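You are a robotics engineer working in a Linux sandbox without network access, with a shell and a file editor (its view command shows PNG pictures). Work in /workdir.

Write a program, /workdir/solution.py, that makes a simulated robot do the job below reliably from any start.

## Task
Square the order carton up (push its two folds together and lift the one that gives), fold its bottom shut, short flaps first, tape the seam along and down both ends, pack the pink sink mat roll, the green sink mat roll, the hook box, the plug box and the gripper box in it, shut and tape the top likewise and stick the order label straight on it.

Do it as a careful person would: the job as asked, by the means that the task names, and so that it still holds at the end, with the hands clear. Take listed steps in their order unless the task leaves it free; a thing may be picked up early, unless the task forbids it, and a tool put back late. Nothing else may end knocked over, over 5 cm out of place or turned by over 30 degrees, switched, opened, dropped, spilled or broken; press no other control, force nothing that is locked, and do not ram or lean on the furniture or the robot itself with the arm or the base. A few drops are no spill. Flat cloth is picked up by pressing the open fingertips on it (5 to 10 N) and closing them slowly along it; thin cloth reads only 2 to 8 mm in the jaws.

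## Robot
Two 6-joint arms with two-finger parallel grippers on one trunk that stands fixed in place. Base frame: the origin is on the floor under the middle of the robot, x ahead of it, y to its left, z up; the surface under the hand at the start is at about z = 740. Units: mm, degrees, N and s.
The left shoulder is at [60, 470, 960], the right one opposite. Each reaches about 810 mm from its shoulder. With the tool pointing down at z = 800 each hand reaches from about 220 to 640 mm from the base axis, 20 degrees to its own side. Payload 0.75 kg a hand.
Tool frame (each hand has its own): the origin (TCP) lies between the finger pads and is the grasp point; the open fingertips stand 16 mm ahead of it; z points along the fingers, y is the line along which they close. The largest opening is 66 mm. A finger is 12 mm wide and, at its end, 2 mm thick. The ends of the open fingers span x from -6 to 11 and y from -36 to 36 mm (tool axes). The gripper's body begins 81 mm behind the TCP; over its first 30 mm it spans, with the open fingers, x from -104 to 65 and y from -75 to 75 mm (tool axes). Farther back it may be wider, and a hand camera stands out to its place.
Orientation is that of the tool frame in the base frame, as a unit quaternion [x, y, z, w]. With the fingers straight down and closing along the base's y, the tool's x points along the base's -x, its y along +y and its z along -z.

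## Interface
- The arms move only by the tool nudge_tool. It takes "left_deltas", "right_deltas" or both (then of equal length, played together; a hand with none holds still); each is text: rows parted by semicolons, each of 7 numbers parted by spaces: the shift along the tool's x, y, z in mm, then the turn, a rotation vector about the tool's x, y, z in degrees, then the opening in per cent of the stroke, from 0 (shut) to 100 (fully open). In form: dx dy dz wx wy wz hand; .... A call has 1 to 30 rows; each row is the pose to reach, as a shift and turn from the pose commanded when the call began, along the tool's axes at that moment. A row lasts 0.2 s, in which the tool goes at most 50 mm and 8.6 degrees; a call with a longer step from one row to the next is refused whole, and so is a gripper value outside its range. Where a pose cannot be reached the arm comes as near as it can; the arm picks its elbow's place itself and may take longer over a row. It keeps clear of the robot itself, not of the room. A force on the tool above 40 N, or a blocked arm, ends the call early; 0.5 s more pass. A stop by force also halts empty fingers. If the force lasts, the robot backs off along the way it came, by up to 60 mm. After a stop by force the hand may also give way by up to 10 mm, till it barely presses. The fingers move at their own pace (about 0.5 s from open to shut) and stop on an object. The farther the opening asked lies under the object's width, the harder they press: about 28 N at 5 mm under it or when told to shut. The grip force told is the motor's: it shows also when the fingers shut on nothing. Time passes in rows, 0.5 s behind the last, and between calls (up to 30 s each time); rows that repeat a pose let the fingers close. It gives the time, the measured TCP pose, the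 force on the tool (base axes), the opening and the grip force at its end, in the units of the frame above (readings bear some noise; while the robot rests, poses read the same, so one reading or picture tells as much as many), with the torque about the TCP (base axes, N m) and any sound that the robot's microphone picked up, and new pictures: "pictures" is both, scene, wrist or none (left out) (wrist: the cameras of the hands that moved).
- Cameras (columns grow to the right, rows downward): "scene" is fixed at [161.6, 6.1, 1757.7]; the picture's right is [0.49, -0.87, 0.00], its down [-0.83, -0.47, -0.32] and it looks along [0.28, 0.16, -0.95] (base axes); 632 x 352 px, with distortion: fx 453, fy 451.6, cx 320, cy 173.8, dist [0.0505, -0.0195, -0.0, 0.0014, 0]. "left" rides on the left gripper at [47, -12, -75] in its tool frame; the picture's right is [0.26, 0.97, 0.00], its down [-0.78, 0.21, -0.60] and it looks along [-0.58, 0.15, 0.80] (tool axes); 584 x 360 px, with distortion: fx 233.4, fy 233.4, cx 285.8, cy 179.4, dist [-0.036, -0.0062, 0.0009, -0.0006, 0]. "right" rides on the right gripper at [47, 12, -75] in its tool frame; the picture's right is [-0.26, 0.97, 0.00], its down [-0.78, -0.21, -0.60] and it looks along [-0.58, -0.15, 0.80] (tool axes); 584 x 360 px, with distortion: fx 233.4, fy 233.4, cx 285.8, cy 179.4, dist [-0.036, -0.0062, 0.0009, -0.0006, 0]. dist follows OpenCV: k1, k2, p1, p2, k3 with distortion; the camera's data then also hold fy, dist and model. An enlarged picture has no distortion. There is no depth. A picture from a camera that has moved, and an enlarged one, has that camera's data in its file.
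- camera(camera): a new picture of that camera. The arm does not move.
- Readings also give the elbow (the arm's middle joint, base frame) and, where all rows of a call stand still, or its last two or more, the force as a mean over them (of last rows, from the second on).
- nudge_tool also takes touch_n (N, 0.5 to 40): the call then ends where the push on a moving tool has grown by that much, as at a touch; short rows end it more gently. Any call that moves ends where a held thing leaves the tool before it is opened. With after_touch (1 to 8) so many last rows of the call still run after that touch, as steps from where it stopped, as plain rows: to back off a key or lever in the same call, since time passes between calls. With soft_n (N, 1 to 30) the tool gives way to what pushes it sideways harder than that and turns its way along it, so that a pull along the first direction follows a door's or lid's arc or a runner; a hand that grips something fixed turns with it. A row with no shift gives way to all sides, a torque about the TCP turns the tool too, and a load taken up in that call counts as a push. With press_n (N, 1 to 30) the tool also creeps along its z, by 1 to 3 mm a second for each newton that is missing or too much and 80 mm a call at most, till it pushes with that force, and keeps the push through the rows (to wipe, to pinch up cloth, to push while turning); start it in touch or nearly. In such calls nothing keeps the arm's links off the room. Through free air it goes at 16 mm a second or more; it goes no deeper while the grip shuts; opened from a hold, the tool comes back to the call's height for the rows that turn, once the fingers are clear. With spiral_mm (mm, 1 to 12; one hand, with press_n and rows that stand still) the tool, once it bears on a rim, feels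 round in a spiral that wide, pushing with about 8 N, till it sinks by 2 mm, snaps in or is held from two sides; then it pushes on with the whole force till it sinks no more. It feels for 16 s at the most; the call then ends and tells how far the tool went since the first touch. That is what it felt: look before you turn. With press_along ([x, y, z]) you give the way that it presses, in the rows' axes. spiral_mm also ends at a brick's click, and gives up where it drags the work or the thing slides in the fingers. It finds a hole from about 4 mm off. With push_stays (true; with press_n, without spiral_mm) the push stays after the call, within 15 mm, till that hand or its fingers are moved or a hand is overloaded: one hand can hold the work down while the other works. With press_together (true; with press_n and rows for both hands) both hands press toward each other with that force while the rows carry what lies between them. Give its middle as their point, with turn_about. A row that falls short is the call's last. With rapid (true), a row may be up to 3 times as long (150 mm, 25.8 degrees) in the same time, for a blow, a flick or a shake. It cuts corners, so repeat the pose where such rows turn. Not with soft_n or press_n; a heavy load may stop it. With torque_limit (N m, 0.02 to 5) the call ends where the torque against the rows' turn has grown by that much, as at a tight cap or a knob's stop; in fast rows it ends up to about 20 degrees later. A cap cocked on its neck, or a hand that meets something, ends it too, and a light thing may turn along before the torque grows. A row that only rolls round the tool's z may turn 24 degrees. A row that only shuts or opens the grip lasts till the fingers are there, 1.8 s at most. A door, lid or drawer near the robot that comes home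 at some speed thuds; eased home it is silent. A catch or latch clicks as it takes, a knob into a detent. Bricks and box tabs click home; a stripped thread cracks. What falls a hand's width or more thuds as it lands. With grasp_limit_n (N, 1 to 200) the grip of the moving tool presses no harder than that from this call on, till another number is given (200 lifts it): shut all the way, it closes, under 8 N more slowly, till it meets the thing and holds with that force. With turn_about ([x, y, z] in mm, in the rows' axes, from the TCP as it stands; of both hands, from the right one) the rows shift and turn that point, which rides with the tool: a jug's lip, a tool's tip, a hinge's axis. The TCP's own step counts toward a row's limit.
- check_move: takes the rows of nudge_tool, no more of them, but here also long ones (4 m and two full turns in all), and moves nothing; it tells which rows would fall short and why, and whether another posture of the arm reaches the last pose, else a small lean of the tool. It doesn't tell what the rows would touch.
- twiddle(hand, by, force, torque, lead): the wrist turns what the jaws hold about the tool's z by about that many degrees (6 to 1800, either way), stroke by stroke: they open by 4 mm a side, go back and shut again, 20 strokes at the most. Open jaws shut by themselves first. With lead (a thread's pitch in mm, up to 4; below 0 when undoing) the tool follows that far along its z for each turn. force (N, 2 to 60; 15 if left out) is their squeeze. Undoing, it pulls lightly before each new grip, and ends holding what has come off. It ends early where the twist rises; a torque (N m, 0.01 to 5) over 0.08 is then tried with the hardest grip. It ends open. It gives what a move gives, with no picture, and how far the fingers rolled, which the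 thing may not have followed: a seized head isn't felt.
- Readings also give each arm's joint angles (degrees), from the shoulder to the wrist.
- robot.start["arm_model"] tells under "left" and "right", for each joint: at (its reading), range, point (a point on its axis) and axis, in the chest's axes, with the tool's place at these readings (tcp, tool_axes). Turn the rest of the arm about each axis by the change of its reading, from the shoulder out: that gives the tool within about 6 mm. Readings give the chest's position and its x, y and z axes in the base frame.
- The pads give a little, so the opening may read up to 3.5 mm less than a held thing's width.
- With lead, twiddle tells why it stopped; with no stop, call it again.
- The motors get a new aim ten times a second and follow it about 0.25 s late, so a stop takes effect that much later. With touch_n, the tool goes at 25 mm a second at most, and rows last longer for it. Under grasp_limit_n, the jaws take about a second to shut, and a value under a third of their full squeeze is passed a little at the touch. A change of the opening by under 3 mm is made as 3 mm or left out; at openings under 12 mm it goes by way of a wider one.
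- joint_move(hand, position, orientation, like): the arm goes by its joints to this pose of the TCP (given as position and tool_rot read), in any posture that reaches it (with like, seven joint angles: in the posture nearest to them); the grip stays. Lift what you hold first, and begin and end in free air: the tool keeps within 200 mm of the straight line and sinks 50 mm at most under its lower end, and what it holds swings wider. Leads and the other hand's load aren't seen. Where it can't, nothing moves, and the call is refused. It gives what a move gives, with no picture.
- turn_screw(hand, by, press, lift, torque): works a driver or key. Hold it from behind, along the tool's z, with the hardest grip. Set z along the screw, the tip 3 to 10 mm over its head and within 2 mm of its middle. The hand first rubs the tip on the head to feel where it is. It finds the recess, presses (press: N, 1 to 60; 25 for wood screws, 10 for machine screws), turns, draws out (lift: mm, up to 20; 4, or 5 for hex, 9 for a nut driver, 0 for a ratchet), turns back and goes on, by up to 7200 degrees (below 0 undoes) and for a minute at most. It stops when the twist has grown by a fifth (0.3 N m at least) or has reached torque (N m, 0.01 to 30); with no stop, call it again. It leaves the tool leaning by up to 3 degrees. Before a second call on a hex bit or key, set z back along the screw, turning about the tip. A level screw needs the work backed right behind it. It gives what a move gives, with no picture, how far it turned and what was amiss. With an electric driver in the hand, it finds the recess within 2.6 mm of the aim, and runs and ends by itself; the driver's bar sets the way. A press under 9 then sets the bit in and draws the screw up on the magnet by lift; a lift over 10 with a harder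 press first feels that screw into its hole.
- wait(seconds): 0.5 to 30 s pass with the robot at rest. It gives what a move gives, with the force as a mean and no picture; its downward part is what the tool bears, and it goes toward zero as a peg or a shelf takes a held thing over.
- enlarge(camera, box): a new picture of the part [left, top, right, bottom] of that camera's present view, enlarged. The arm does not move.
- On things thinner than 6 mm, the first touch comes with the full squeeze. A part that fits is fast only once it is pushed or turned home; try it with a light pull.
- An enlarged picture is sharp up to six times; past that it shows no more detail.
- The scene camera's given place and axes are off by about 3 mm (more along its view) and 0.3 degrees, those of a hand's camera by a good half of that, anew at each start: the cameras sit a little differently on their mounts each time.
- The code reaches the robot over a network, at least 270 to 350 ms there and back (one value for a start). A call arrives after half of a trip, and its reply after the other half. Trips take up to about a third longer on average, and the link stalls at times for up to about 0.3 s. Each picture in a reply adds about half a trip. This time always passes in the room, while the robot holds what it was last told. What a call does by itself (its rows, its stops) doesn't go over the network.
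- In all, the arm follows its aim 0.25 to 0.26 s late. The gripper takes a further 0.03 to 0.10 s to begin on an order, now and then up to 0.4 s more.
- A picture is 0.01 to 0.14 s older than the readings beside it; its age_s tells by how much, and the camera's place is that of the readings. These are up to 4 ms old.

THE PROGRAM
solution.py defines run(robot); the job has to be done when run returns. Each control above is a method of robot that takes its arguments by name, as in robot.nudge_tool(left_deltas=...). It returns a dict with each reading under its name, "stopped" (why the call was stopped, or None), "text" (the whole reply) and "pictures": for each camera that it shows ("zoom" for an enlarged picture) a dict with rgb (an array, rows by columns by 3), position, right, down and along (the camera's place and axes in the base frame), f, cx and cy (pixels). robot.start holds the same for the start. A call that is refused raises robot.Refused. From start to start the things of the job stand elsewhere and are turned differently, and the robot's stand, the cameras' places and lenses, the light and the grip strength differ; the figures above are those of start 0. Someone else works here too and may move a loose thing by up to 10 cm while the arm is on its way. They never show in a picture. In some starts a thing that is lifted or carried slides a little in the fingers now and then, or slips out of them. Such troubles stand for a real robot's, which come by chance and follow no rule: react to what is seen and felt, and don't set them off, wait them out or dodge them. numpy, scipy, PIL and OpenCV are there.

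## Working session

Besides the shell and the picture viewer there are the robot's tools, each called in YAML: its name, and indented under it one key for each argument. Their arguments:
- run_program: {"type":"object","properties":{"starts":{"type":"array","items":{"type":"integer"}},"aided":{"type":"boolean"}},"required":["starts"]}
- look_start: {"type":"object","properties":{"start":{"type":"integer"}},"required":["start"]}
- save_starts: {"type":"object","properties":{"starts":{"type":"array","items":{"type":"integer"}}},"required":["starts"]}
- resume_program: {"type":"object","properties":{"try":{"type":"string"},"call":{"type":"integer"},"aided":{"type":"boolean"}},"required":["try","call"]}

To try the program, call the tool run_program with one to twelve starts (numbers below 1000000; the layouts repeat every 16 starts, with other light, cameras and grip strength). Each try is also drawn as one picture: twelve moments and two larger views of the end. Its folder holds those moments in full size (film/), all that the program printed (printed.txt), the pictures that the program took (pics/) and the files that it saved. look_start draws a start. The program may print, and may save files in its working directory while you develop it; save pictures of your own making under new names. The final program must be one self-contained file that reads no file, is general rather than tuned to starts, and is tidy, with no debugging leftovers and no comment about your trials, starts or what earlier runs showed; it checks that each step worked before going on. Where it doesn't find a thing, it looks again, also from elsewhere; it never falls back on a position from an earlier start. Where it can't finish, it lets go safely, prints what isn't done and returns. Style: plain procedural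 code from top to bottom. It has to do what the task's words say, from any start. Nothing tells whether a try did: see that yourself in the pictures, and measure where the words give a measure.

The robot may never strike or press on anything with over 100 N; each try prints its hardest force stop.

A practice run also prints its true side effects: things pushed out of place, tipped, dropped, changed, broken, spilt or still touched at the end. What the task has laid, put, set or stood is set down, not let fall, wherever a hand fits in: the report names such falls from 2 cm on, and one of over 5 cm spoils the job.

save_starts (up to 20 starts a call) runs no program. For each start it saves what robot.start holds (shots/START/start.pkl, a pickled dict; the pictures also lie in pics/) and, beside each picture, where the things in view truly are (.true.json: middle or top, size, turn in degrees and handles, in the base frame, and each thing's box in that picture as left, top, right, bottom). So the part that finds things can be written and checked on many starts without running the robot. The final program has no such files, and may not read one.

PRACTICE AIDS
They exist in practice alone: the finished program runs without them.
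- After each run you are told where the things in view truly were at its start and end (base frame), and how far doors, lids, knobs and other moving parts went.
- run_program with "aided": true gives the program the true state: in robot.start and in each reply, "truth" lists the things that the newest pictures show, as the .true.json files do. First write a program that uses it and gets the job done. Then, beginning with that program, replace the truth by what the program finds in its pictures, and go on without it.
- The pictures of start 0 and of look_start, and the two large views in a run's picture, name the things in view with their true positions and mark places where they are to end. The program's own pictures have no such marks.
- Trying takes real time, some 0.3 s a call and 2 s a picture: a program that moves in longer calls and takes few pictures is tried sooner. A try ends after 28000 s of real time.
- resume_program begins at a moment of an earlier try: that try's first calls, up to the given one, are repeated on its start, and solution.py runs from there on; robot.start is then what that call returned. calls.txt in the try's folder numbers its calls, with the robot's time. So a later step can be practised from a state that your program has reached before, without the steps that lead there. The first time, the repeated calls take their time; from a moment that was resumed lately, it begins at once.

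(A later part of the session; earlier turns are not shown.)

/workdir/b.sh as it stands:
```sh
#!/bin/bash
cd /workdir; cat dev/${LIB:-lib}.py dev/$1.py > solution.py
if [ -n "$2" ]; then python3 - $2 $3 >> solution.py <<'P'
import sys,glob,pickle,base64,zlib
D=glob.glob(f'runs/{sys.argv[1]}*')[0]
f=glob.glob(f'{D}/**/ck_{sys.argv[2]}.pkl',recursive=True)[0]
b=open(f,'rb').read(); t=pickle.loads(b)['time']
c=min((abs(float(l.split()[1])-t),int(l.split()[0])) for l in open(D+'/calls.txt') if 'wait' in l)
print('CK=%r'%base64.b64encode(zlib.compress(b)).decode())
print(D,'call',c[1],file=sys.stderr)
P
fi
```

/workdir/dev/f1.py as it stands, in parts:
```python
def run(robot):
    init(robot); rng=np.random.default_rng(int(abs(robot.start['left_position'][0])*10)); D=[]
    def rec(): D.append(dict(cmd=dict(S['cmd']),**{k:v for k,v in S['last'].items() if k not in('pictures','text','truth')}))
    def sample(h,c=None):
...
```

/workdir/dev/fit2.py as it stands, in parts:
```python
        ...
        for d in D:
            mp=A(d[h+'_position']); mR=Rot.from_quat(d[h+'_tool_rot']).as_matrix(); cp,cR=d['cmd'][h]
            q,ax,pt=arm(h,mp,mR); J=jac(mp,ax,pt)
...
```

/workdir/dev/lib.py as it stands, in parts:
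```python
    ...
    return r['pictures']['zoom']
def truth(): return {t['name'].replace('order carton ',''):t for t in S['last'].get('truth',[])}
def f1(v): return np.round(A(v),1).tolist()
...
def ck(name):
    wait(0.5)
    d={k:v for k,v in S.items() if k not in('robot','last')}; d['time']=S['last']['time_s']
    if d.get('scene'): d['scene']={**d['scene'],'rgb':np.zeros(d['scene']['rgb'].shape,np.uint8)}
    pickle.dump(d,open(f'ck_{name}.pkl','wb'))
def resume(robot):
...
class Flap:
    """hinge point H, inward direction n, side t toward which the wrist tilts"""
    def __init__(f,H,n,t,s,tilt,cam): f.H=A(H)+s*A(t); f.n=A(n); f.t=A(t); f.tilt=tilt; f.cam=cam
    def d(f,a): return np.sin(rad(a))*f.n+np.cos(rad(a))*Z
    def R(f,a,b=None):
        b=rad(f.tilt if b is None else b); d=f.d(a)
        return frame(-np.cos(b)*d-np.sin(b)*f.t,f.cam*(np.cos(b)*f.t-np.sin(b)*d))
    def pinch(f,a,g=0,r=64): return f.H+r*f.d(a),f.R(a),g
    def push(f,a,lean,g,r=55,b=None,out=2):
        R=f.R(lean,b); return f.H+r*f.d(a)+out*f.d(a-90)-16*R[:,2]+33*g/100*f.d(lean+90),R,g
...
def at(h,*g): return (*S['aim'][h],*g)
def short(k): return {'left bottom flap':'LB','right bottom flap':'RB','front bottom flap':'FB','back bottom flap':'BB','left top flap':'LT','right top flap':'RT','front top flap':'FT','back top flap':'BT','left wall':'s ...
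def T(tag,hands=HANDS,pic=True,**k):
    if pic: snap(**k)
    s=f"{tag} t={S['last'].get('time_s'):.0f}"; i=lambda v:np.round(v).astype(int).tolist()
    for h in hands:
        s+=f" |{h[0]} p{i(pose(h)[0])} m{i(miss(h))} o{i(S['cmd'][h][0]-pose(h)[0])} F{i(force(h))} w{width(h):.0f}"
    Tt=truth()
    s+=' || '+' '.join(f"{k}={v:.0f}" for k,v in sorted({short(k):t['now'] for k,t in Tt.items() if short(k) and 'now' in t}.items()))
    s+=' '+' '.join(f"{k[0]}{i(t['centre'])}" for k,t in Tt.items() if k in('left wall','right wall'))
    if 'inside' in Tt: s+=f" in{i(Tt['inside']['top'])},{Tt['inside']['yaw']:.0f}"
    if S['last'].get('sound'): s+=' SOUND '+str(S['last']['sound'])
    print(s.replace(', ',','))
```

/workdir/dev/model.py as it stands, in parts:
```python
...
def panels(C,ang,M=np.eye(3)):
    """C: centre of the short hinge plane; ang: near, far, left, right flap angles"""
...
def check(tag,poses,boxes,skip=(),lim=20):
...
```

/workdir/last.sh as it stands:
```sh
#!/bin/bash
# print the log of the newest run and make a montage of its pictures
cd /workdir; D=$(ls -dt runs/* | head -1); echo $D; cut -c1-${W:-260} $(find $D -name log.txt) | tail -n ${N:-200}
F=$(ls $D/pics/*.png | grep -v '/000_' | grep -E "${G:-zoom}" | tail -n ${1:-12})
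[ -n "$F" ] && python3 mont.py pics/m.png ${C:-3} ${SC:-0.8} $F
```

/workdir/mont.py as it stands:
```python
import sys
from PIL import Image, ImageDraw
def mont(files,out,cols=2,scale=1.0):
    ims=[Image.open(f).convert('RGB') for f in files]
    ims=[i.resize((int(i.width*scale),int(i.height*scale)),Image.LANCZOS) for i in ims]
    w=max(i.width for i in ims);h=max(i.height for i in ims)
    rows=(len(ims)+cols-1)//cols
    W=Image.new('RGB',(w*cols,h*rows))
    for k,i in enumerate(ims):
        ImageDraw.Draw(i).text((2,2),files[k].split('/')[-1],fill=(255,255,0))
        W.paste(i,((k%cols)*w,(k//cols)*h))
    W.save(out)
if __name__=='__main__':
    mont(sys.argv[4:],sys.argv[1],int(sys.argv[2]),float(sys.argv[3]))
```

```bash
cd /workdir
cat > dev/core.py <<'P'
import cv2
import numpy as np
from scipy.spatial.transform import Rotation

X, Y, Z = np.eye(3)
HANDS = ('left', 'right')
SIDE = {'left': 1, 'right': -1}
S = {}  # the robot, its latest reply and what each hand was told


# ---------------------------------------------------------------- geometry

def A(*v):
    return np.array(v[0] if len(v) == 1 else v, float)


def norm(v):
    return float(np.linalg.norm(v))


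def unit(v):
    return A(v) / norm(v)


def sin(deg):
    return np.sin(np.radians(deg))


def cos(deg):
    return np.cos(np.radians(deg))


def spin(vector):
    return Rotation.from_rotvec(np.radians(vector)).as_matrix()


def turn(axis, deg):
    return spin(unit(axis) * deg)


def rotvec(R):
    return np.degrees(Rotation.from_matrix(R).as_rotvec())


def frame(z, x):
    """Tool axes with the fingers along z and the camera side towards x."""
    z = unit(z)
    x = unit(A(x) - (A(x) @ z) * z)
    return np.column_stack([x, np.cross(z, x), z])


def between(a, b, t):
    return a[0] + (b[0] - a[0]) * t, a[1] @ spin(rotvec(a[1].T @ b[1]) * t)


def apart(a, b):
    """Shift and turn from pose b to pose a, in base axes."""
    return np.r_[a[0] - b[0], rotvec(a[1] @ b[1].T)]


def shifted(p, d):
    return p[0] + d[:3], spin(d[3:]) @ p[1]


def wrap(deg, period=360):
    return (deg + period / 2) % period - period / 2


def limited(v, most):
    return v * min(1, most / max(norm(v), 1e-9))


# ---------------------------------------------------------------- the arms

# Degrees of sag per metre of lever (elbow, wrist, TCP) and of friction, for each joint.
SAG = A([[0, 0, 0], [3.0, -1.0, 1.0], [0, 3.7, 0.2], [0, 0, 1.5], [0, 0, 2.0], [0, 0, 0]])
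SAG_AT_REST = A(0, -0.7, 0.6, 0, 0, 0)
FRICTION = A(0.27, 0.58, 0.52, 0.28, 0.19, 0.37)
UPPER_ARM, FOREARM, WRIST = 305.9, 300.0, 199.7


def reach(hand, p, R):
    """How far the wrist stands from the shoulder."""
    return norm(p - WRIST * R[:, 2] - S['shoulder'][hand])


def arm(hand, p, R):
    """Joint angles, joint axes and points on these axes for a tool pose."""
    shoulder, wrist = S['shoulder'][hand], p - WRIST * R[:, 2]
    v = wrist - shoulder
    d = min(norm(v), UPPER_ARM + FOREARM - 1)
    waist = np.arctan2(v[1], v[0])
    out, side = A(np.cos(waist), np.sin(waist), 0), A(-np.sin(waist), np.cos(waist), 0)
    upper = np.arctan2(v @ out, v[2]) - np.arccos((UPPER_ARM ** 2 + d * d - FOREARM ** 2) / (2 * UPPER_ARM * d))
    elbow = shoulder + UPPER_ARM * (np.sin(upper) * out + np.cos(upper) * Z)
    fore = unit(wrist - elbow)
    F = np.column_stack([np.cross(side, fore), side, fore])
    M = F.T @ R
    roll, pitch = np.arctan2(M[1, 2], M[0, 2]), np.arccos(np.clip(M[2, 2], -1, 1))
    q = np.degrees([waist, upper, np.arctan2(fore @ out, fore[2]) - upper, roll, pitch, np.arctan2(M[2, 1], -M[2, 0])])
    axes = A(Z, side, side, fore, F @ A(-np.sin(roll), np.cos(roll), 0), R[:, 2])
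    return q, axes, A(shoulder, shoulder, elbow, wrist, wrist, wrist)


def lead(hand, p, R, heading):
    """How far the command has to lie off a pose to make up for sag and for friction."""
    _, axes, points = arm(hand, p, R)
    levers = A([[np.cross(m - o, Z) @ a for m in (points[2], points[3], p)] for a, o in zip(axes, points)])
    dq = (SAG * levers).sum(1) / 1000 + SAG_AT_REST + FRICTION * heading
    return np.r_[np.radians(dq) @ np.cross(axes, p - points), dq @ axes]


def pose(hand):
    return A(S['reply'][hand + '_position']), Rotation.from_quat(S['reply'][hand + '_tool_rot']).as_matrix()


def force(hand):
    return A(S['reply'][hand + '_force'])


def width(hand):
    return S['reply'][hand + '_gripper_width']


def at(hand, *opening):
    return (*S['aim'][hand], *opening)


def miss(hand):
    return pose(hand)[0] - S['aim'][hand][0]


def begin(robot):
    S.update(robot=robot, reply=robot.start)
    S['shoulder'] = {h: A(robot.start['chest position']) + A(robot.start['arm_model'][h]['point'][1]) for h in HANDS}
    S['aim'] = {h: pose(h) for h in HANDS}
    S['told'] = {h: pose(h) for h in HANDS}
    S['opening'] = {h: 100 for h in HANDS}
    for key in ('heading', 'trim', 'push'):
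        S[key] = {h: np.zeros(6) for h in HANDS}


def path_rows(ways, step, deg):
    """Cut the hands' ways into rows; all hands pass their waypoints together."""
    rows = {h: [] for h in ways}
    last, opening = {h: S['aim'][h] for h in ways}, dict(S['opening'])
    for k in range(max(map(len, ways.values()))):
        goal = {h: way[min(k, len(way) - 1)] for h, way in ways.items()}
        gaps = [apart(goal[h], last[h]) for h in ways]
        count = int(max(1, *[np.ceil(max(norm(g[:3]) / step, norm(g[3:]) / deg)) for g in gaps]))
        for h in ways:
            opening[h] = goal[h][2] if len(goal[h]) > 2 else opening[h]
            rows[h] += [(*between(last[h], goal[h], (i + 1) / count), opening[h]) for i in range(count)]
        last = goal
    return rows


def send(rows, options):
    """Send commanded poses, 30 rows a call. Tells why the arms stopped, if they did."""
    fine = {h: [] for h in rows}
    last = {h: S['told'][h] for h in rows}
    for k in range(len(next(iter(rows.values())))):
        gaps = [apart(rows[h][k], last[h]) for h in rows]
        count = int(max(1, *[np.ceil(max(norm(g[:3]) / 48, norm(g[3:]) / 8.4)) for g in gaps]))
        for h in rows:
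            fine[h] += [(*between(last[h], rows[h][k], (i + 1) / count), rows[h][k][2]) for i in range(count)]
            last[h] = rows[h][k]
    for first in range(0, len(next(iter(fine.values()))), 30):
        call = dict(options)
        for h in rows:
            p0, R0 = S['told'][h]
            part = fine[h][first:first + 30]
            call[h + '_deltas'] = ';'.join(' '.join('%.3f' % v for v in (*(R0.T @ (p - p0)), *rotvec(R0.T @ R), g))
                                           for p, R, g in part)
            S['told'][h], S['opening'][h] = part[-1][:2], part[-1][2]
        S['reply'] = S['robot'].nudge_tool(**call)
        if S['reply']['stopped']:
            return S['reply']['stopped']
    return None


def move(step=30, deg=7, hold=0, give=None, fix=0, options={}, **ways):
    """Take the hands through their waypoints (position, axes[, opening]).

    In free air (give=None) the error left at the end trims the following commands, and is
    corrected up to `fix` times. In touch, at most `give` mm of it are added as a push.
    """
    rows, told = path_rows(ways, step, deg), {h: [] for h in ways}
    for h in ways:
        if give is None:
            S['push'][h] = np.zeros(6)
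        before = arm(h, *pose(h))[0]
        for p, R, g in rows[h]:
            if reach(h, p, R) > 594:
                print('REACH', h, round(reach(h, p, R)))
            q = arm(h, p, R)[0]
            S['heading'][h] = np.clip(S['heading'][h] + wrap(q - before) / 0.15, -1, 1)
            before = q
            told[h].append((*shifted((p, R), lead(h, p, R, S['heading'][h]) + S['trim'][h] + S['push'][h]), g))
        told[h] += told[h][-1:] * hold
        S['aim'][h] = rows[h][-1][:2]
    stopped = send(told, options)
    for h in ways:
        error = apart(S['aim'][h], pose(h))
        if stopped:
            print('STOP', stopped)
            S['aim'][h] = S['told'][h] = pose(h)
            S['push'][h] = np.zeros(6)
        elif give is None:
            S['trim'][h] = S['trim'][h] + error
        else:
            push = S['push'][h] + error
            S['push'][h] = np.r_[limited(push[:3], give), limited(push[3:], give / 8)]
    off = [h for h in ways if norm(miss(h)) > 2]
    if fix and off and not stopped:
        return move(give=give, fix=fix - 1, **{h: [at(h)] for h in off})
    return not stopped


def go(hand, *way, **how):
    return move(**{hand: way}, **how)


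def grip(hand, opening, **options):
    send({hand: [(*S['told'][hand], opening)] * 2}, options)


def wait(seconds):
    S['reply'] = S['robot'].wait(seconds=seconds)


def up(w, dz):
    return (w[0] + dz * Z, *w[1:])


def back(w, d):
    return (w[0] - d * w[1][:, 2], *w[1:])


def tip(point, R, *opening):
    """The pose that has the middle between the fingertips at this point."""
    return (A(point) - 16 * R[:, 2], R, *opening)
P
cat > dev/aid.py <<'P'

import pickle,base64,zlib
_log=open('log.txt','w')
def print(*a): _log.write(' '.join(map(str,a))+'\n'); _log.flush()
def f1(v): return np.round(A(v),1).tolist()
def i0(v): return np.round(v).astype(int).tolist()
def px(p,P):
    d=np.array(P,float)-p['position']; z=d@p['along']
    return np.array([p['cx']+p['f']*(d@p['right'])/z, p['cy']+p['f']*(d@p['down'])/z])
def ck(name):
    wait(0.5)
    d={k:v for k,v in S.items() if k not in('robot','reply','truth')}; d['time']=S['reply']['time_s']
    if d.get('scene'): d['scene']={**d['scene'],'rgb':np.zeros(d['scene']['rgb'].shape,np.uint8)}
    pickle.dump(d,open(f'ck_{name}.pkl','wb'))
def resume(robot):
    d=pickle.loads(zlib.decompress(base64.b64decode(CK))); S['robot']=robot; S['reply']=robot.start
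    if 'cmd' in d:
        S.update(told=d['cmd'],opening=d['grip'],scene=d.get('scene'),shoulder={h:A(60,470*SIDE[h],960) for h in HANDS},aim={h:pose(h) for h in HANDS})
        for key in ('heading','trim','push'): S[key]={h:np.zeros(6) for h in HANDS}
    else: S.update(d)
def snap(P=(440,20,820),w=130):
    p=S.get('scene') or S['robot'].camera(camera='scene')['pictures']['scene']; S['scene']=p
    c=px(p,P); H,W=p['rgb'].shape[:2]; w=w*p['f']/474*1350/np.linalg.norm(p['position']-A(P))
    r=S['robot'].enlarge(camera='scene',box=[int(max(0,c[0]-w)),int(max(0,c[1]-w*.56)),int(min(W,c[0]+w)),int(min(H,c[1]+w*.56))])
    S['reply']={**S['reply'],'truth':r.get('truth',[])}
    return r['pictures']['zoom']
def hcam(h):
    r=S['robot'].camera(camera=h); S['reply']={**S['reply'],'truth':r.get('truth',[])}; return r['pictures'][h]
def hzoom(h,P,w):
    p0,R=pose(h); s=SIDE[h]
    p=dict(position=p0+R@A(47,-12*s,-75),right=R@unit([0.26*s,0.97,0]),down=R@unit([-.78,.21*s,-.6]),along=R@unit([-.58,.15*s,.8]),f=233.4,cx=285.8,cy=179.4)
    c=px(p,P)
    try: return S['robot'].enlarge(camera=h,box=[int(max(0,c[0]-w)),int(max(0,c[1]-w*.6)),int(min(584,c[0]+w)),int(min(360,c[1]+w*.6))])['pictures']['zoom']
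    except S['robot'].Refused as e: print(e)
def truth(): return {t['name'].replace('order carton ',''):t for t in S['reply'].get('truth',[])}
def short(k): return {'left bottom flap':'LB','right bottom flap':'RB','front bottom flap':'FB','back bottom flap':'BB','left top flap':'LT','right top flap':'RT','front top flap':'FT','back top flap':'BT','left wall':'sh','right wall':'sh'}.get(k)
def T(tag,hands=HANDS,pic=True,**k):
    if pic: snap(**k)
    s=f"{tag} t={S['reply'].get('time_s'):.0f}"
    for h in ([hands] if isinstance(hands,str) else hands):
        s+=f" |{h[0]} p{i0(pose(h)[0])} m{i0(miss(h))} u{i0(S['push'][h][:3])} F{i0(force(h))} w{width(h):.0f}"
    Tt=truth()
    s+=' || '+' '.join(f"{k}={v:.0f}" for k,v in sorted({short(k):t['now'] for k,t in Tt.items() if short(k) and 'now' in t}.items()) if abs(v)>2.5)
    s+=' '+' '.join(f"{k[0]}{i0(t['centre'])}" for k,t in Tt.items() if k in('left wall','right wall'))
    if 'inside' in Tt: s+=f" in{i0(Tt['inside']['top'])},{Tt['inside']['yaw']:.0f}"
    if S['reply'].get('sound'): s+=' SOUND '+str(S['reply']['sound'])
    print(s.replace(', ',','))
class Flap:
    """hinge point H, inward direction n, side t toward which the wrist tilts"""
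    def __init__(f,H,n,t,s,tilt,cam): f.H=A(H)+s*A(t); f.n=A(n); f.t=A(t); f.tilt=tilt; f.cam=cam
    def d(f,a): return sin(a)*f.n+cos(a)*Z
    def R(f,a,b=None):
        b=f.tilt if b is None else b; d=f.d(a)
        return frame(-cos(b)*d-sin(b)*f.t,f.cam*(cos(b)*f.t-sin(b)*d))
    def pinch(f,a,g=0,r=64): return f.H+r*f.d(a),f.R(a),g
    def push(f,a,lean,g,r=55,b=None,out=2):
        R=f.R(lean,b); return f.H+r*f.d(a)+out*f.d(a-90)-16*R[:,2]+33*g/100*f.d(lean+90),R,g
P
sed 's#cat dev/${LIB:-lib}.py#cat dev/core.py dev/aid.py#' b.sh > c.sh; chmod +x c.sh
cat > dev/e18.py <<'P'
def run(robot):
    resume(robot)
    n=turn(Z,5)@X; t=turn(Z,5)@Y; C=A(396.5,-1.5,923)
    near=Flap(C-122*X,n,t,0,20,1); far=Flap(C+122*X,-n,-t,15,38,1)
    start={'left':(near.pinch(0)[0],near.R(0),80),'right':(far.pinch(0)[0],far.R(12),80)}
    move(**{h:[up(at(h),50),back(start[h],60)] for h in HANDS}); T('pre',pic=False)
    move(**{h:[start[h]] for h in HANDS},step=15); T('at',pic=False)
    for h in HANDS: grip(h,0)
    T('pinch')
    for h,f in (('left',near),('right',far)):
        lean=lambda a:np.interp(a,[25,60,90],[25,10,0]); tb=lambda a:np.interp(a,[25,90],[f.tilt,f.tilt*.6])
        go(h,*[f.pinch(a) for a in (15,25,35,45)],step=10,deg=5,give=0); T('p45')
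        grip(h,100)
        for aa in ((25,35,45),(55,65,75),(85,95,105),(115,125)):
            go(h,*[f.push(a,lean(a),100,r=66,b=tb(a)) for a in aa],step=10,deg=5,give=15); T(f'a{aa[-1]}',pic=aa[-1] in(45,125))
        go(h,*[f.push(a,lean(a),100,r=66,b=tb(a),out=10) for a in (100,80,60)],up(f.push(60,lean(60),100,b=tb(60),out=10),50),step=15)
        if h=='left':
            RB=frame([.5,-.15,-.87],X)
            go('left',tip(C+A(-160,0,70),RB,100),tip(C+A(-140,0,-15),RB,100),step=20)
            go('left',tip(C+A(-124,0,-15),RB,100),step=8,give=0); T('stop')
    go('right',(A(380,-230,1060),frame([0,.5,-1],-Y),100)); T('rel')
    ck('f')
P
./c.sh e18 028 e
```

```text
runs/028_start15 call 92
```

resume_program:
  try: "028_start15"
  call: 92
  aided: true

```text
start 15: the program ran to its end; ended at 215 s after 31 calls; force stops 0; side effects: none; picture: runs/033_start15/film.png
truly, at the start (base frame, mm): sink mat roll middle [410.0, 310.0, 760.0], turned 0.0 degrees; order carton inside top [395.0, 120.0, 828.0], turned -90.0 degrees; sink mat roll middle [410.0, 385.0, 760.0], turned 0.0 degrees; hook box middle [345.0, -230.0, 757.0], turned 0.0 degrees; plug box middle [440.0, -230.0, 757.0], turned 0.0 degrees; gripper box middle [530.0, -230.0, 755.0], turned 0.0 degrees; order label middle [620.0, 330.0, 815.0], turned -90.0 degrees; order carton left bottom flap middle [350.0, 155.0, 749.0], turned to 0.0 degrees (shut 90.0, open 0.0); order carton back bottom flap middle [346.0, -50.0, 752.0], turned to 0.0 degrees (shut 90.0, open 0.0); order carton left wall middle [440.0, 155.0, 749.0], turned to 2.0 degrees (shut 90.0, open 0.0); order carton front bottom flap middle [346.0, 120.0, 742.0], turned to 0.0 degrees (shut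 90.0, open 0.0); order carton back wall middle [440.0, -50.0, 752.0], turned to 178.0 degrees (shut 90.0, open 0.0); order carton left top flap middle [530.0, 155.0, 749.0], turned to 0.0 degrees (shut 90.0, open 0.0); order carton back top flap middle [534.0, -50.0, 752.0], turned to 0.0 degrees (shut 90.0, open 0.0); order carton front top flap middle [534.0, 120.0, 742.0], turned to 0.0 degrees (shut 90.0, open 0.0); label feeder middle [646.0, 330.0, 777.0], turned -90.0 degrees
truly, at the end (base frame, mm): order carton middle [415.0, 68.0, 876.0], turned 177.0 degrees; sink mat roll middle [413.0, 302.0, 760.0], turned 0.0 degrees; order carton inside top [410.0, -19.0, 921.0], turned 177.0 degrees; sink mat roll middle [410.0, 385.0, 760.0], turned 0.0 degrees; hook box middle [345.0, -230.0, 757.0], turned 0.0 degrees; plug box middle [440.0, -230.0, 757.0], turned 0.0 degrees; gripper box middle [530.0, -230.0, 755.0], turned 0.0 degrees; order label middle [620.0, 330.0, 815.0], turned -90.0 degrees; order carton right wall middle [286.0, -12.0, 876.0], turned to 88.2 degrees (shut 90.0, open 0.0); order carton right bottom flap middle [327.0, -15.0, 936.0], turned to 73.0 degrees (shut 90.0, open 0.0); order carton back bottom flap middle [398.0, -139.0, 954.0], turned to -50.9 degrees (shut 90.0, open 0.0); order carton right top flap middle [286.0, -11.0, 787.0], turned to 0.1 degrees (shut 90.0, open 0.0); order carton back wall middle [400.0, -105.0, 876.0], turned to 91.8 degrees (shut 90.0, open 0.0); order carton front bottom flap middle [417.0, 101.0, 955.0], turned to -49.8 degrees (shut 90.0, open 0.0); order carton back top flap middle [400.0, -105.0, 783.0], turned to 0.6 degrees (shut 90.0, open 0.0); order carton front top flap middle [415.0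, 67.0, 783.0], turned to 0.8 degrees (shut 90.0, open 0.0)
truly, parts that move: order carton left bottom flap turns from 90 (shut) to 0 (open) degrees: 0 at the start, 0 to 126.1 on the way, 67.1 at the end; order carton back bottom flap turns from 90 (shut) to 0 (open) degrees: 0 at the start, -51 to 0 on the way, -50.9 at the end; order carton left wall turns from 90 (shut) to 0 (open) degrees: 2 at the start, 2 to 95.1 on the way, 88.2 at the end; order carton front bottom flap turns from 90 (shut) to 0 (open) degrees: 0 at the start, -49.8 to 0 on the way, -49.8 at the end; order carton back wall turns from 90 (shut) to 0 (open) degrees: 178 at the start, 84.9 to 178 on the way, 91.8 at the end; order carton left top flap turns from 90 (shut) to 0 (open) degrees: 0 at the start, -0.2 to 0 on the way, -0.2 at the end; order carton back top flap turns from 90 (shut) to 0 (open) degrees: 0 at the start, -0.1 to 0.6 on the way, 0.6 at the end; order carton front top flap turns from 90 (shut) to 0 (open) degrees: 0 at the start, 0 to 1.2 on the way, 0.8 at the end
```

```bash
cd /workdir; C=4 SC=0.7 ./last.sh
```

```text
runs/033_start15
pre t=165 |l p[272,19,1045] m[-1,0,1] u[0,0,0] F[-3,6,-1] w53 |r p[513,-55,1036] m[0,-1,3] u[0,0,0] F[-6,-4,-2] w52 || BB=-51 FB=-50 sh=95 l[518,-1,876] r[275,-2,876] in[389,-1,921],-180
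at t=167 |l p[276,-1,987] m[1,1,0] u[0,0,0] F[0,-1,2] w53 |r p[521,-17,988] m[2,0,1] u[0,0,0] F[-7,-5,-1] w52 || BB=-51 FB=-50 sh=95 r[275,-2,876] l[518,-1,876] in[389,-1,921],-180
pinch t=170 |l p[279,0,985] m[5,2,-2] u[0,0,0] F[2,-1,3] w2 |r p[516,-9,988] m[-4,8,1] u[0,0,0] F[1,4,2] w3 || BB=-51 FB=-50 LB=9 RB=-3 sh=93 r[282,-1,876] l[526,7,878] in[399,3,922],-178
p45 t=174 |l p[327,4,978] m[7,2,10] u[0,0,0] F[-3,5,4] w3 |r p[516,-9,988] m[-4,8,1] u[0,0,0] F[1,2,2] w2 || BB=-51 FB=-50 LB=10 RB=41 sh=94 r[283,-1,876] l[527,8,877] in[399,3,922],-178
a45 t=178 |l p[348,6,979] m[-7,-5,2] u[7,5,-2] F[-6,6,1] w66 |r p[522,-14,987] m[3,2,0] u[0,0,0] F[2,-1,-1] w2 || BB=-51 FB=-50 LB=11 RB=28 sh=93 l[534,2,877] r[291,-4,876] in[407,-1,921],-179
a75 t=180 |l p[369,8,957] m[-2,-3,2] u[9,7,-4] F[0,-4,6] w66 |r p[523,-15,987] m[3,2,0] u[0,0,0] F[2,1,1] w2 || BB=-51 FB=-50 LB=11 RB=73 sh=94 r[291,-3,876] l[535,1,877] in[408,-1,921],-179
a105 t=182 |l p[371,7,935] m[0,-4,11] u[6,8,-11] F[-2,-3,10] w66 |r p[523,-15,987] m[3,1,0] u[0,0,0] F[-6,-4,0] w2 || BB=-51 FB=-50 LB=12 RB=104 sh=92 r[292,-4,876] l[536,1,877] in[411,-2,921],-179
a125 t=184 |l p[371,16,898] m[9,6,-5] u[-2,2,-6] F[2,-2,4] w66 |r p[522,-15,987] m[2,1,0] u[0,0,0] F[-6,-4,-1] w2 || FB=-50 LB=11 RB=138 sh=93 r[291,-3,876] l[535,1,877] in[408,-1,922],-179
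stop t=193 |l p[264,1,922] m[-1,0,0] u[0,0,0] F[-2,6,1] w66 |r p[518,-12,987] m[-1,5,0] u[0,0,0] F[-4,-3,-1] w2 || BB=-51 FB=-50 LB=10 RB=73 sh=92 r[286,-9,876] l[529,5,877] in[404,-2,921],-177
p45 t=196 |l p[262,0,922] m[-3,-1,0] u[0,0,0] F[-2,4,0] w66 |r p[483,-26,970] m[8,-5,2] u[0,0,0] F[7,4,0] w2 || BB=-51 FB=-50 LB=44 RB=73 sh=94 r[281,-12,876] l[525,-7,876] in[397,-9,921],-179
a45 t=202 |l p[262,-1,922] m[-3,-2,0] u[0,0,0] F[-2,4,1] w66 |r p[448,-35,979] m[8,-3,4] u[-8,3,-4] F[-1,-4,1] w66 || BB=-51 FB=-50 LB=38 RB=73 sh=90 r[276,-9,876] l[520,-22,876] in[399,-15,921],177
a75 t=204 |l p[262,-1,922] m[-3,-2,0] u[0,0,0] F[-3,3,0] w66 |r p[426,-33,955] m[3,-1,2] u[-11,4,-6] F[-1,-5,3] w66 || BB=-51 FB=-50 LB=77 RB=73 sh=90 r[276,-10,876] l[520,-23,876] in[398,-16,921],177
a105 t=206 |l p[262,-2,922] m[-3,-2,0] u[0,0,0] F[-2,3,1] w66 |r p[419,-30,921] m[-5,1,-2] u[-6,3,-4] F[2,0,5] w66 || BB=-51 FB=-50 LB=111 RB=73 sh=90 r[276,-10,876] l[519,-23,876] in[398,-16,921],177
a125 t=207 |l p[263,-1,922] m[-2,-2,0] u[0,0,0] F[-1,2,0] w66 |r p[427,-25,902] m[-6,6,1] u[0,-3,-5] F[-5,-6,3] w66 || BB=-51 FB=-50 LB=126 RB=73 sh=88 r[279,-9,876] l[522,-21,876] in[403,-15,921],177
rel t=213 |l p[264,-1,922] m[-1,-2,0] u[0,0,0] F[-2,2,1] w66 |r p[380,-229,1058] m[0,1,-2] u[0,0,0] F[4,3,1] w66 || BB=-51 FB=-50 RB=73 sh=88 r[286,-12,876] in[410,-19,921],177
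```

View /workdir/pics/m.png

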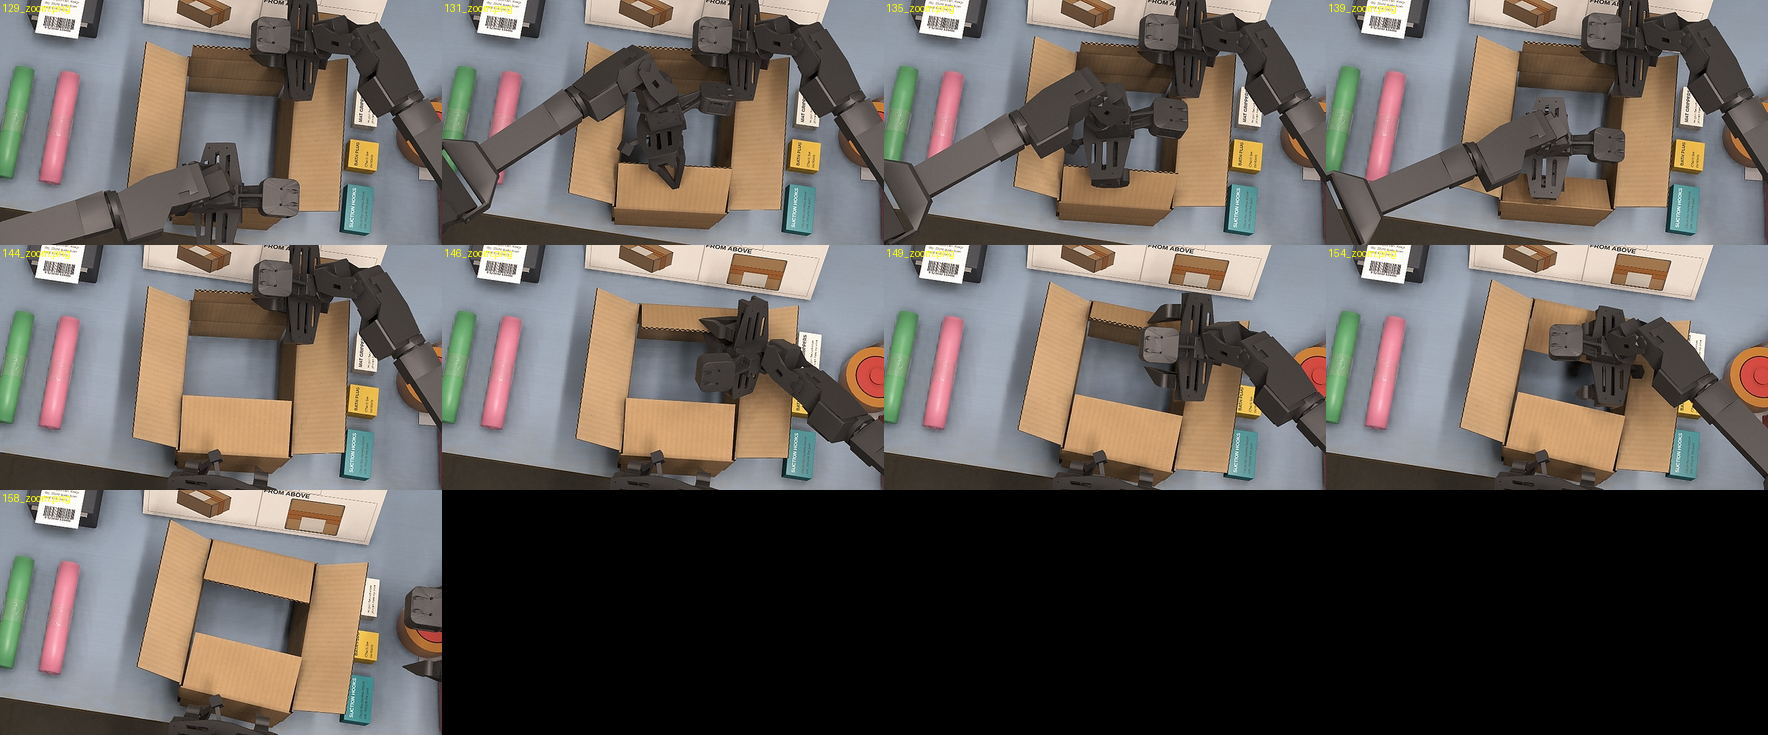

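```bash
cd /workdir
cat > /tmp/t2.py <<'P'
exec(open('/workdir/dev/model.py').read())
exec(open('/workdir/dev/flap.py').read().split('def up(')[0])
for zh in (923,840):
  C=A(405,0,zh); print(zh)
  W=tip(C+A(0,32,-15),turn(X,-22)@frame(-Z,Y),100)
  for s,tl,cam in ((80,35,-1),(85,45,-1),(85,30,1)):
    r=Flap(C+A(0,-86.5,4),Y,-X,s,tl,cam); sk=[('lf','nearF'),('lf','farF'),('rf','rightF')]
    for a in (-50,-20,10,40): check(f'{s},{tl},{cam} r{a}',{'left':W,'right':r.pinch(a)},panels(C,(100,100,-50,a)),sk)
P
python3 /tmp/t2.py
```

```text
923
80,35,-1 r-50 l:518[17, 60, -51] r:281[-143, 10, 32] l.cam-leftF=0 l.f+-leftF=19 l.f+-leftW=19 l.f--leftF=19 l.f--leftW=19
80,35,-1 r-20 l:518[17, 60, -51] r:386[-38, 40, -86] l.cam-leftF=0 l.f+-leftF=19 l.f+-leftW=19 l.f--leftF=19 l.f--leftW=19
80,35,-1 r10 l:518[17, 60, -51] r:488[-37, 76, -103] l.cam-leftF=0 l.f+-leftF=19 l.f+-leftW=19 l.f--leftF=19 l.f--leftW=19
80,35,-1 r40 l:518[17, 60, -51] r:569[-46, 106, -123] l.cam-leftF=0 l.f+-leftF=19 l.f+-leftW=19 l.f--leftF=19 l.f--leftW=19
85,45,-1 r-50 l:518[17, 60, -51] r:274[-120, 26, 14] l.cam-leftF=0 l.f+-leftF=19 l.f+-leftW=19 l.f--leftF=19 l.f--leftW=19
85,45,-1 r-20 l:518[17, 60, -51] r:371[-57, 43, -65] l.cam-leftF=0 l.f+-leftF=19 l.f+-leftW=19 l.f--leftF=19 l.f--leftW=19
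85,45,-1 r10 l:518[17, 60, -51] r:467[-48, 73, -94] l.cam-leftF=0 l.f+-leftF=19 l.f+-leftW=19 l.f--leftF=19 l.f--leftW=19
85,45,-1 r40 l:518[17, 60, -51] r:543[-53, 99, -118] l.cam-leftF=0 l.f+-leftF=19 l.f+-leftW=19 l.f--leftF=19 l.f--leftW=19
85,30,1 r-50 l:518[17, 60, -51] r:284[165, 5, -99] l.cam-leftF=0 l.f+-leftF=19 l.f+-leftW=19 l.f--leftF=19 l.f--leftW=19
85,30,1 r-20 l:518[17, 60, -51] r:391[-28, 41, 84] l.cam-leftF=0 l.f+-leftF=19 l.f+-leftW=19 l.f--leftF=19 l.f--leftW=19
85,30,1 r10 l:518[17, 60, -51] r:496[-32, 78, 73] l.cam-leftF=0 l.f+-leftF=19 l.f+-leftW=19 l.f--leftF=19 l.f--leftW=19
85,30,1 r40 l:518[17, 60, -51] r:579[-43, 111, 55] l.cam-leftF=0 l.body-r.d405=6 l.d405-r.d405=18 l.f+-leftF=19 l.f+-leftW=19
840
80,35,-1 r-50 l:501[20, 48, -56] r:259[-168, 28, 57] l.cam-leftF=0 l.f+-leftF=19 l.f+-leftW=19 l.f--leftF=19 l.f--leftW=19
80,35,-1 r-20 l:501[20, 48, -56] r:354[-54, 29, -66] l.cam-leftF=0 l.f+-leftF=19 l.f+-leftW=19 l.f--leftF=19 l.f--leftW=19
80,35,-1 r10 l:501[20, 48, -56] r:462[-40, 65, -94] l.cam-leftF=0 l.f+-leftF=19 l.f+-leftW=19 l.f--leftF=19 l.f--leftW=19
80,35,-1 r40 l:501[20, 48, -56] r:554[-45, 98, -115] l.cam-leftF=0 l.f+-leftF=19 l.f+-leftW=19 l.f--leftF=19 l.f--leftW=19
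85,45,-1 r-50 l:501[20, 48, -56] r:256[-144, 39, 42] l.cam-leftF=0 l.f+-leftF=19 l.f+-leftW=19 l.f--leftF=19 l.f--leftW=19
85,45,-1 r-20 l:501[20, 48, -56] r:344[-75, 37, -43] l.cam-leftF=0 l.f+-leftF=19 l.f+-leftW=19 l.f--leftF=19 l.f--leftW=19
85,45,-1 r10 l:501[20, 48, -56] r:444[-52, 64, -83] l.cam-leftF=0 l.f+-leftF=19 l.f+-leftW=19 l.f--leftF=19 l.f--leftW=19
85,45,-1 r40 l:501[20, 48, -56] r:531[-52, 92, -109] l.cam-leftF=0 l.f+-leftF=19 l.f+-leftW=19 l.f--leftF=19 l.f--leftW=19
85,30,1 r-50 l:501[20, 48, -56] r:260[177, 24, -111] l.cam-leftF=0 l.f+-leftF=19 l.f+-leftW=19 l.f--leftF=19 l.f--leftW=19
85,30,1 r-20 l:501[20, 48, -56] r:358[-41, 28, 100] l.cam-leftF=0 l.f+-leftF=19 l.f+-leftW=19 l.f--leftF=19 l.f--leftW=19
85,30,1 r10 l:501[20, 48, -56] r:469[-35, 67, 81] l.cam-leftF=0 l.f+-leftF=19 l.f+-leftW=19 l.f--leftF=19 l.f--leftW=19
85,30,1 r40 l:501[20, 48, -56] r:563[-41, 102, 64] l.cam-leftF=0 l.body-r.d405=6 l.d405-r.d405=18 l.f+-leftF=19 l.f+-leftW=19
```

```bash
cd /workdir; cat > dev/e19.py <<'P'
def run(robot):
    resume(robot)
    M=turn(Z,-3); e=M@X; t=M@Y; C=A(407.5,-18.5,923)
    RW=turn(e,-14)@frame(-Z,t); W=tip(C+30*t-15*Z,RW,100)
    r=Flap(C-86.5*t+4*Z,t,-e,85,42,-1); l=Flap(C+86.5*t+4*Z,-t,-e,45,35,1)
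    lead=lambda f,g:(f.pinch(-48)[0],f.R(-30),g)
    go('left',up(back(at('left'),30),60),up(W,90))
    go('right',back(lead(r,70),70))
    go('left',up(W,30),step=10,give=0); T('w30')
    go('left',W,step=8,give=0); T('wedge')
    go('right',lead(r,70),step=12); T('at',pic=False)
    go('right',r.pinch(-40),r.pinch(-30),step=6,hold=2,give=0); T('pinch')
    go('right',*[r.pinch(a) for a in range(-20,11,10)],step=10,deg=5,give=8); T('r10')
    go('right',*[r.pinch(a) for a in range(20,41,10)],step=10,deg=5,give=8); T('r40')
    go('left',back(W,110),step=15); T('out')
    ck('g')
P
./c.sh e19 033 f
```

```text
runs/033_start15 call 123
```

resume_program:
  try: "033_start15"
  call: 123
  aided: true

```text
start 15: the program ran to its end; ended at 242 s after 16 calls; force stops 0; side effects: order carton back bottom is still touched; picture: runs/034_start15/film.png
truly, at the start (base frame, mm): sink mat roll middle [410.0, 310.0, 760.0], turned 0.0 degrees; order carton inside top [395.0, 120.0, 828.0], turned -90.0 degrees; sink mat roll middle [410.0, 385.0, 760.0], turned 0.0 degrees; hook box middle [345.0, -230.0, 757.0], turned 0.0 degrees; plug box middle [440.0, -230.0, 757.0], turned 0.0 degrees; gripper box middle [530.0, -230.0, 755.0], turned 0.0 degrees; order label middle [620.0, 330.0, 815.0], turned -90.0 degrees; order carton left bottom flap middle [350.0, 155.0, 749.0], turned to 0.0 degrees (shut 90.0, open 0.0); order carton back bottom flap middle [346.0, -50.0, 752.0], turned to 0.0 degrees (shut 90.0, open 0.0); order carton left wall middle [440.0, 155.0, 749.0], turned to 2.0 degrees (shut 90.0, open 0.0); order carton front bottom flap middle [346.0, 120.0, 742.0], turned to 0.0 degrees (shut 90.0, open 0.0); order carton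 back wall middle [440.0, -50.0, 752.0], turned to 178.0 degrees (shut 90.0, open 0.0); order carton left top flap middle [530.0, 155.0, 749.0], turned to 0.0 degrees (shut 90.0, open 0.0); order carton back top flap middle [534.0, -50.0, 752.0], turned to 0.0 degrees (shut 90.0, open 0.0); order carton front top flap middle [534.0, 120.0, 742.0], turned to 0.0 degrees (shut 90.0, open 0.0); label feeder middle [646.0, 330.0, 777.0], turned -90.0 degrees
truly, at the end (base frame, mm): order carton middle [421.0, 70.0, 876.0], turned 176.0 degrees; sink mat roll middle [413.0, 302.0, 760.0], turned 0.0 degrees; order carton inside top [416.0, -13.0, 927.0], turned 176.0 degrees; sink mat roll middle [410.0, 385.0, 760.0], turned 0.0 degrees; hook box middle [345.0, -230.0, 757.0], turned 0.0 degrees; plug box middle [440.0, -230.0, 757.0], turned 0.0 degrees; gripper box middle [530.0, -230.0, 755.0], turned 0.0 degrees; order label middle [620.0, 330.0, 815.0], turned -90.0 degrees; order carton right bottom flap middle [334.0, -10.0, 927.0], turned to 92.4 degrees (shut 90.0, open 0.0); order carton back bottom flap middle [405.0, -71.0, 973.0], turned to 35.6 degrees (shut 90.0, open 0.0); order carton front bottom flap middle [423.0, 108.0, 952.0], turned to -49.8 degrees (shut 90.0, open 0.0); order carton right wall middle [291.0, -9.0, 882.0], turned to 87.7 degrees (shut 90.0, open 0.0); order carton back wall middle [403.0, -102.0, 889.0], turned to 92.3 degrees (shut 90.0, open 0.0); order carton left bottom flap middle [491.0, -16.0, 934.0], turned to 82.9 degrees (shut 90.0, open 0.0); order carton right top flap middle [290.0, -15.0, 793.0], turned to 0.2 degrees (shut 90.0, open 0.0); order carton left wall middle [534.0, -24.0, 883.0], turned to 87.7 degrees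 (shut 90.0, open 0.0)
truly, parts that move: order carton left bottom flap turns from 90 (shut) to 0 (open) degrees: 0 at the start, 0 to 126.1 on the way, 82.9 at the end; order carton back bottom flap turns from 90 (shut) to 0 (open) degrees: 0 at the start, -51.4 to 36.1 on the way, 35.6 at the end; order carton left wall turns from 90 (shut) to 0 (open) degrees: 2 at the start, 2 to 95.1 on the way, 87.7 at the end; order carton front bottom flap turns from 90 (shut) to 0 (open) degrees: 0 at the start, -49.8 to 0 on the way, -49.8 at the end; order carton back wall turns from 90 (shut) to 0 (open) degrees: 178 at the start, 84.9 to 178 on the way, 92.3 at the end; order carton left top flap turns from 90 (shut) to 0 (open) degrees: 0 at the start, -0.2 to 0 on the way, -0.2 at the end; order carton back top flap turns from 90 (shut) to 0 (open) degrees: 0 at the start, -0.1 to 0.6 on the way, 0.6 at the end; order carton front top flap turns from 90 (shut) to 0 (open) degrees: 0 at the start, -1 to 1.2 on the way, -0 at the end
```

```bash
cd /workdir; C=4 SC=0.7 ./last.sh
```

```text
runs/034_start15
w30 t=225 |l p[410,14,955] m[0,-1,1] u[0,0,0] F[5,-6,4] w65 |r p[267,-172,1015] m[0,-1,0] u[0,0,0] F[2,3,0] w46 || BB=-51 FB=-50 LB=68 RB=78 sh=88 l[528,-26,876] r[284,-12,876] in[409,-19,921],177
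wedge t=227 |l p[410,12,932] m[0,-3,8] u[0,0,0] F[2,-2,5] w57 |r p[267,-172,1015] m[0,-1,0] u[0,0,0] F[2,4,0] w46 || BB=-51 FB=-50 LB=94 RB=112 sh=88 r[285,-7,907] l[525,-31,875] in[414,-20,935],174
at t=230 |l p[409,14,924] m[0,-1,0] u[0,0,0] F[0,0,2] w65 |r p[314,-146,971] m[-2,1,1] u[0,0,0] F[-2,-3,1] w46 || BB=-51 FB=-50 LB=94 RB=112 sh=88 r[285,-7,903] l[526,-31,875] in[414,-20,933],174
pinch t=232 |l p[406,12,922] m[-3,-3,-1] u[0,0,0] F[-1,0,2] w66 |r p[318,-134,980] m[2,-2,-2] u[0,0,0] F[-1,-3,-1] w2 || BB=-31 FB=-50 LB=90 RB=108 sh=88 r[289,-24,880] l[532,-35,879] in[413,-28,924],177
r10 t=235 |l p[408,14,922] m[-1,-1,-2] u[0,0,0] F[0,1,3] w66 |r p[322,-93,989] m[3,-3,-1] u[-3,3,1] F[-2,-6,-2] w2 || BB=7 FB=-50 LB=90 RB=110 sh=89 r[291,-17,883] l[534,-33,880] in[414,-23,926],176
r40 t=237 |l p[408,15,922] m[-1,-1,-2] u[0,0,0] F[-1,2,3] w66 |r p[324,-62,978] m[4,-2,2] u[-6,5,-1] F[-1,-10,0] w2 || BB=36 FB=-50 LB=89 RB=110 sh=90 r[292,-12,882] l[535,-31,882] in[414,-18,927],175
out t=240 |l p[411,41,1026] m[0,-1,-5] u[0,0,0] F[1,0,-3] w66 |r p[320,-58,979] m[0,2,3] u[-6,5,-1] F[0,-7,0] w2 || BB=36 FB=-50 LB=83 RB=92 sh=88 r[290,-9,882] l[534,-24,883] in[416,-14,927],176
```

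View /workdir/pics/m.png

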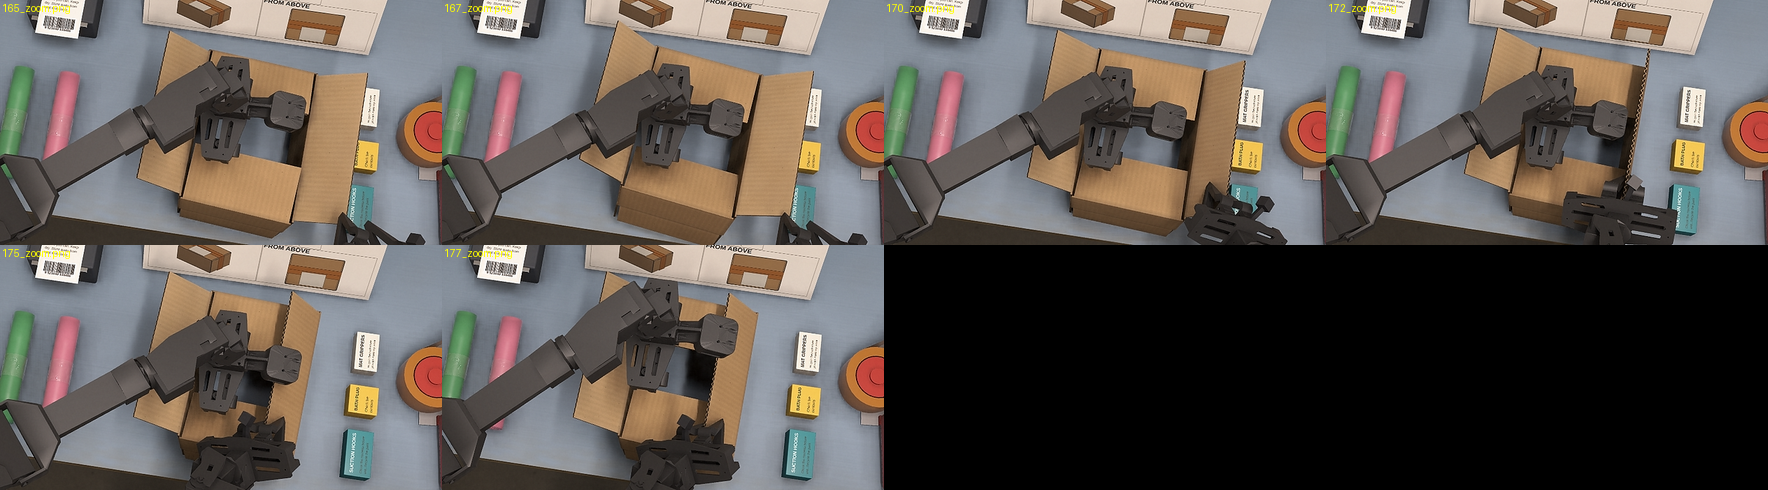

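```bash
cd /workdir
cat > dev/e19.py <<'P'
def run(robot):
    resume(robot)
    M=turn(Z,-3); e=M@X; t=M@Y; C=A(407.5,-18.5,923)
    RW=turn(e,-14)@frame(-Z,t); W=lambda z,g: tip(C+30*t+z*Z,RW,g)
    r=Flap(C-86.5*t+4*Z,t,-e,85,42,-1); l=Flap(C+86.5*t+4*Z,-t,-e,45,35,-1)
    lead=lambda f,g:(f.pinch(-48)[0],f.R(-30),g)
    go('left',up(back(at('left'),30),60),W(75,100),W(45,100))
    go('right',back(lead(r,70),70))
    go('left',W(16,100),W(10,93),W(4,87),W(-3,82),W(-10,80),W(-23,79),step=8,give=5); T('wedge')
    go('right',lead(r,70),step=12)
    go('right',r.pinch(-40),r.pinch(-30),step=6,hold=2,give=0); T('pinch',pic=False)
    go('right',*[r.pinch(a) for a in range(-20,11,10)],step=10,deg=5,give=8)
    go('right',*[r.pinch(a) for a in range(20,41,10)],step=10,deg=5,give=8); T('r40')
    go('left',back(at('left'),110),step=15)
    go('left',up(back(lead(l,70),70),20))
    go('left',lead(l,70),step=12)
    go('left',l.pinch(-40),l.pinch(-30),step=6,hold=2,give=0); T('anchor')
    grip('right',100)
    lean=lambda a:np.interp(a,[20,60,90],[15,-10,-30])
    for aa in ((20,30,40,50),(60,70,80),(90,96)):
        go('right',*[r.push(a,lean(a),100,r=60,b=35) for a in aa],step=10,deg=5,give=12); T(f'a{aa[-1]}')
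    ck('g')
P
./c.sh e19 033 f
```

```text
runs/033_start15 call 123
```

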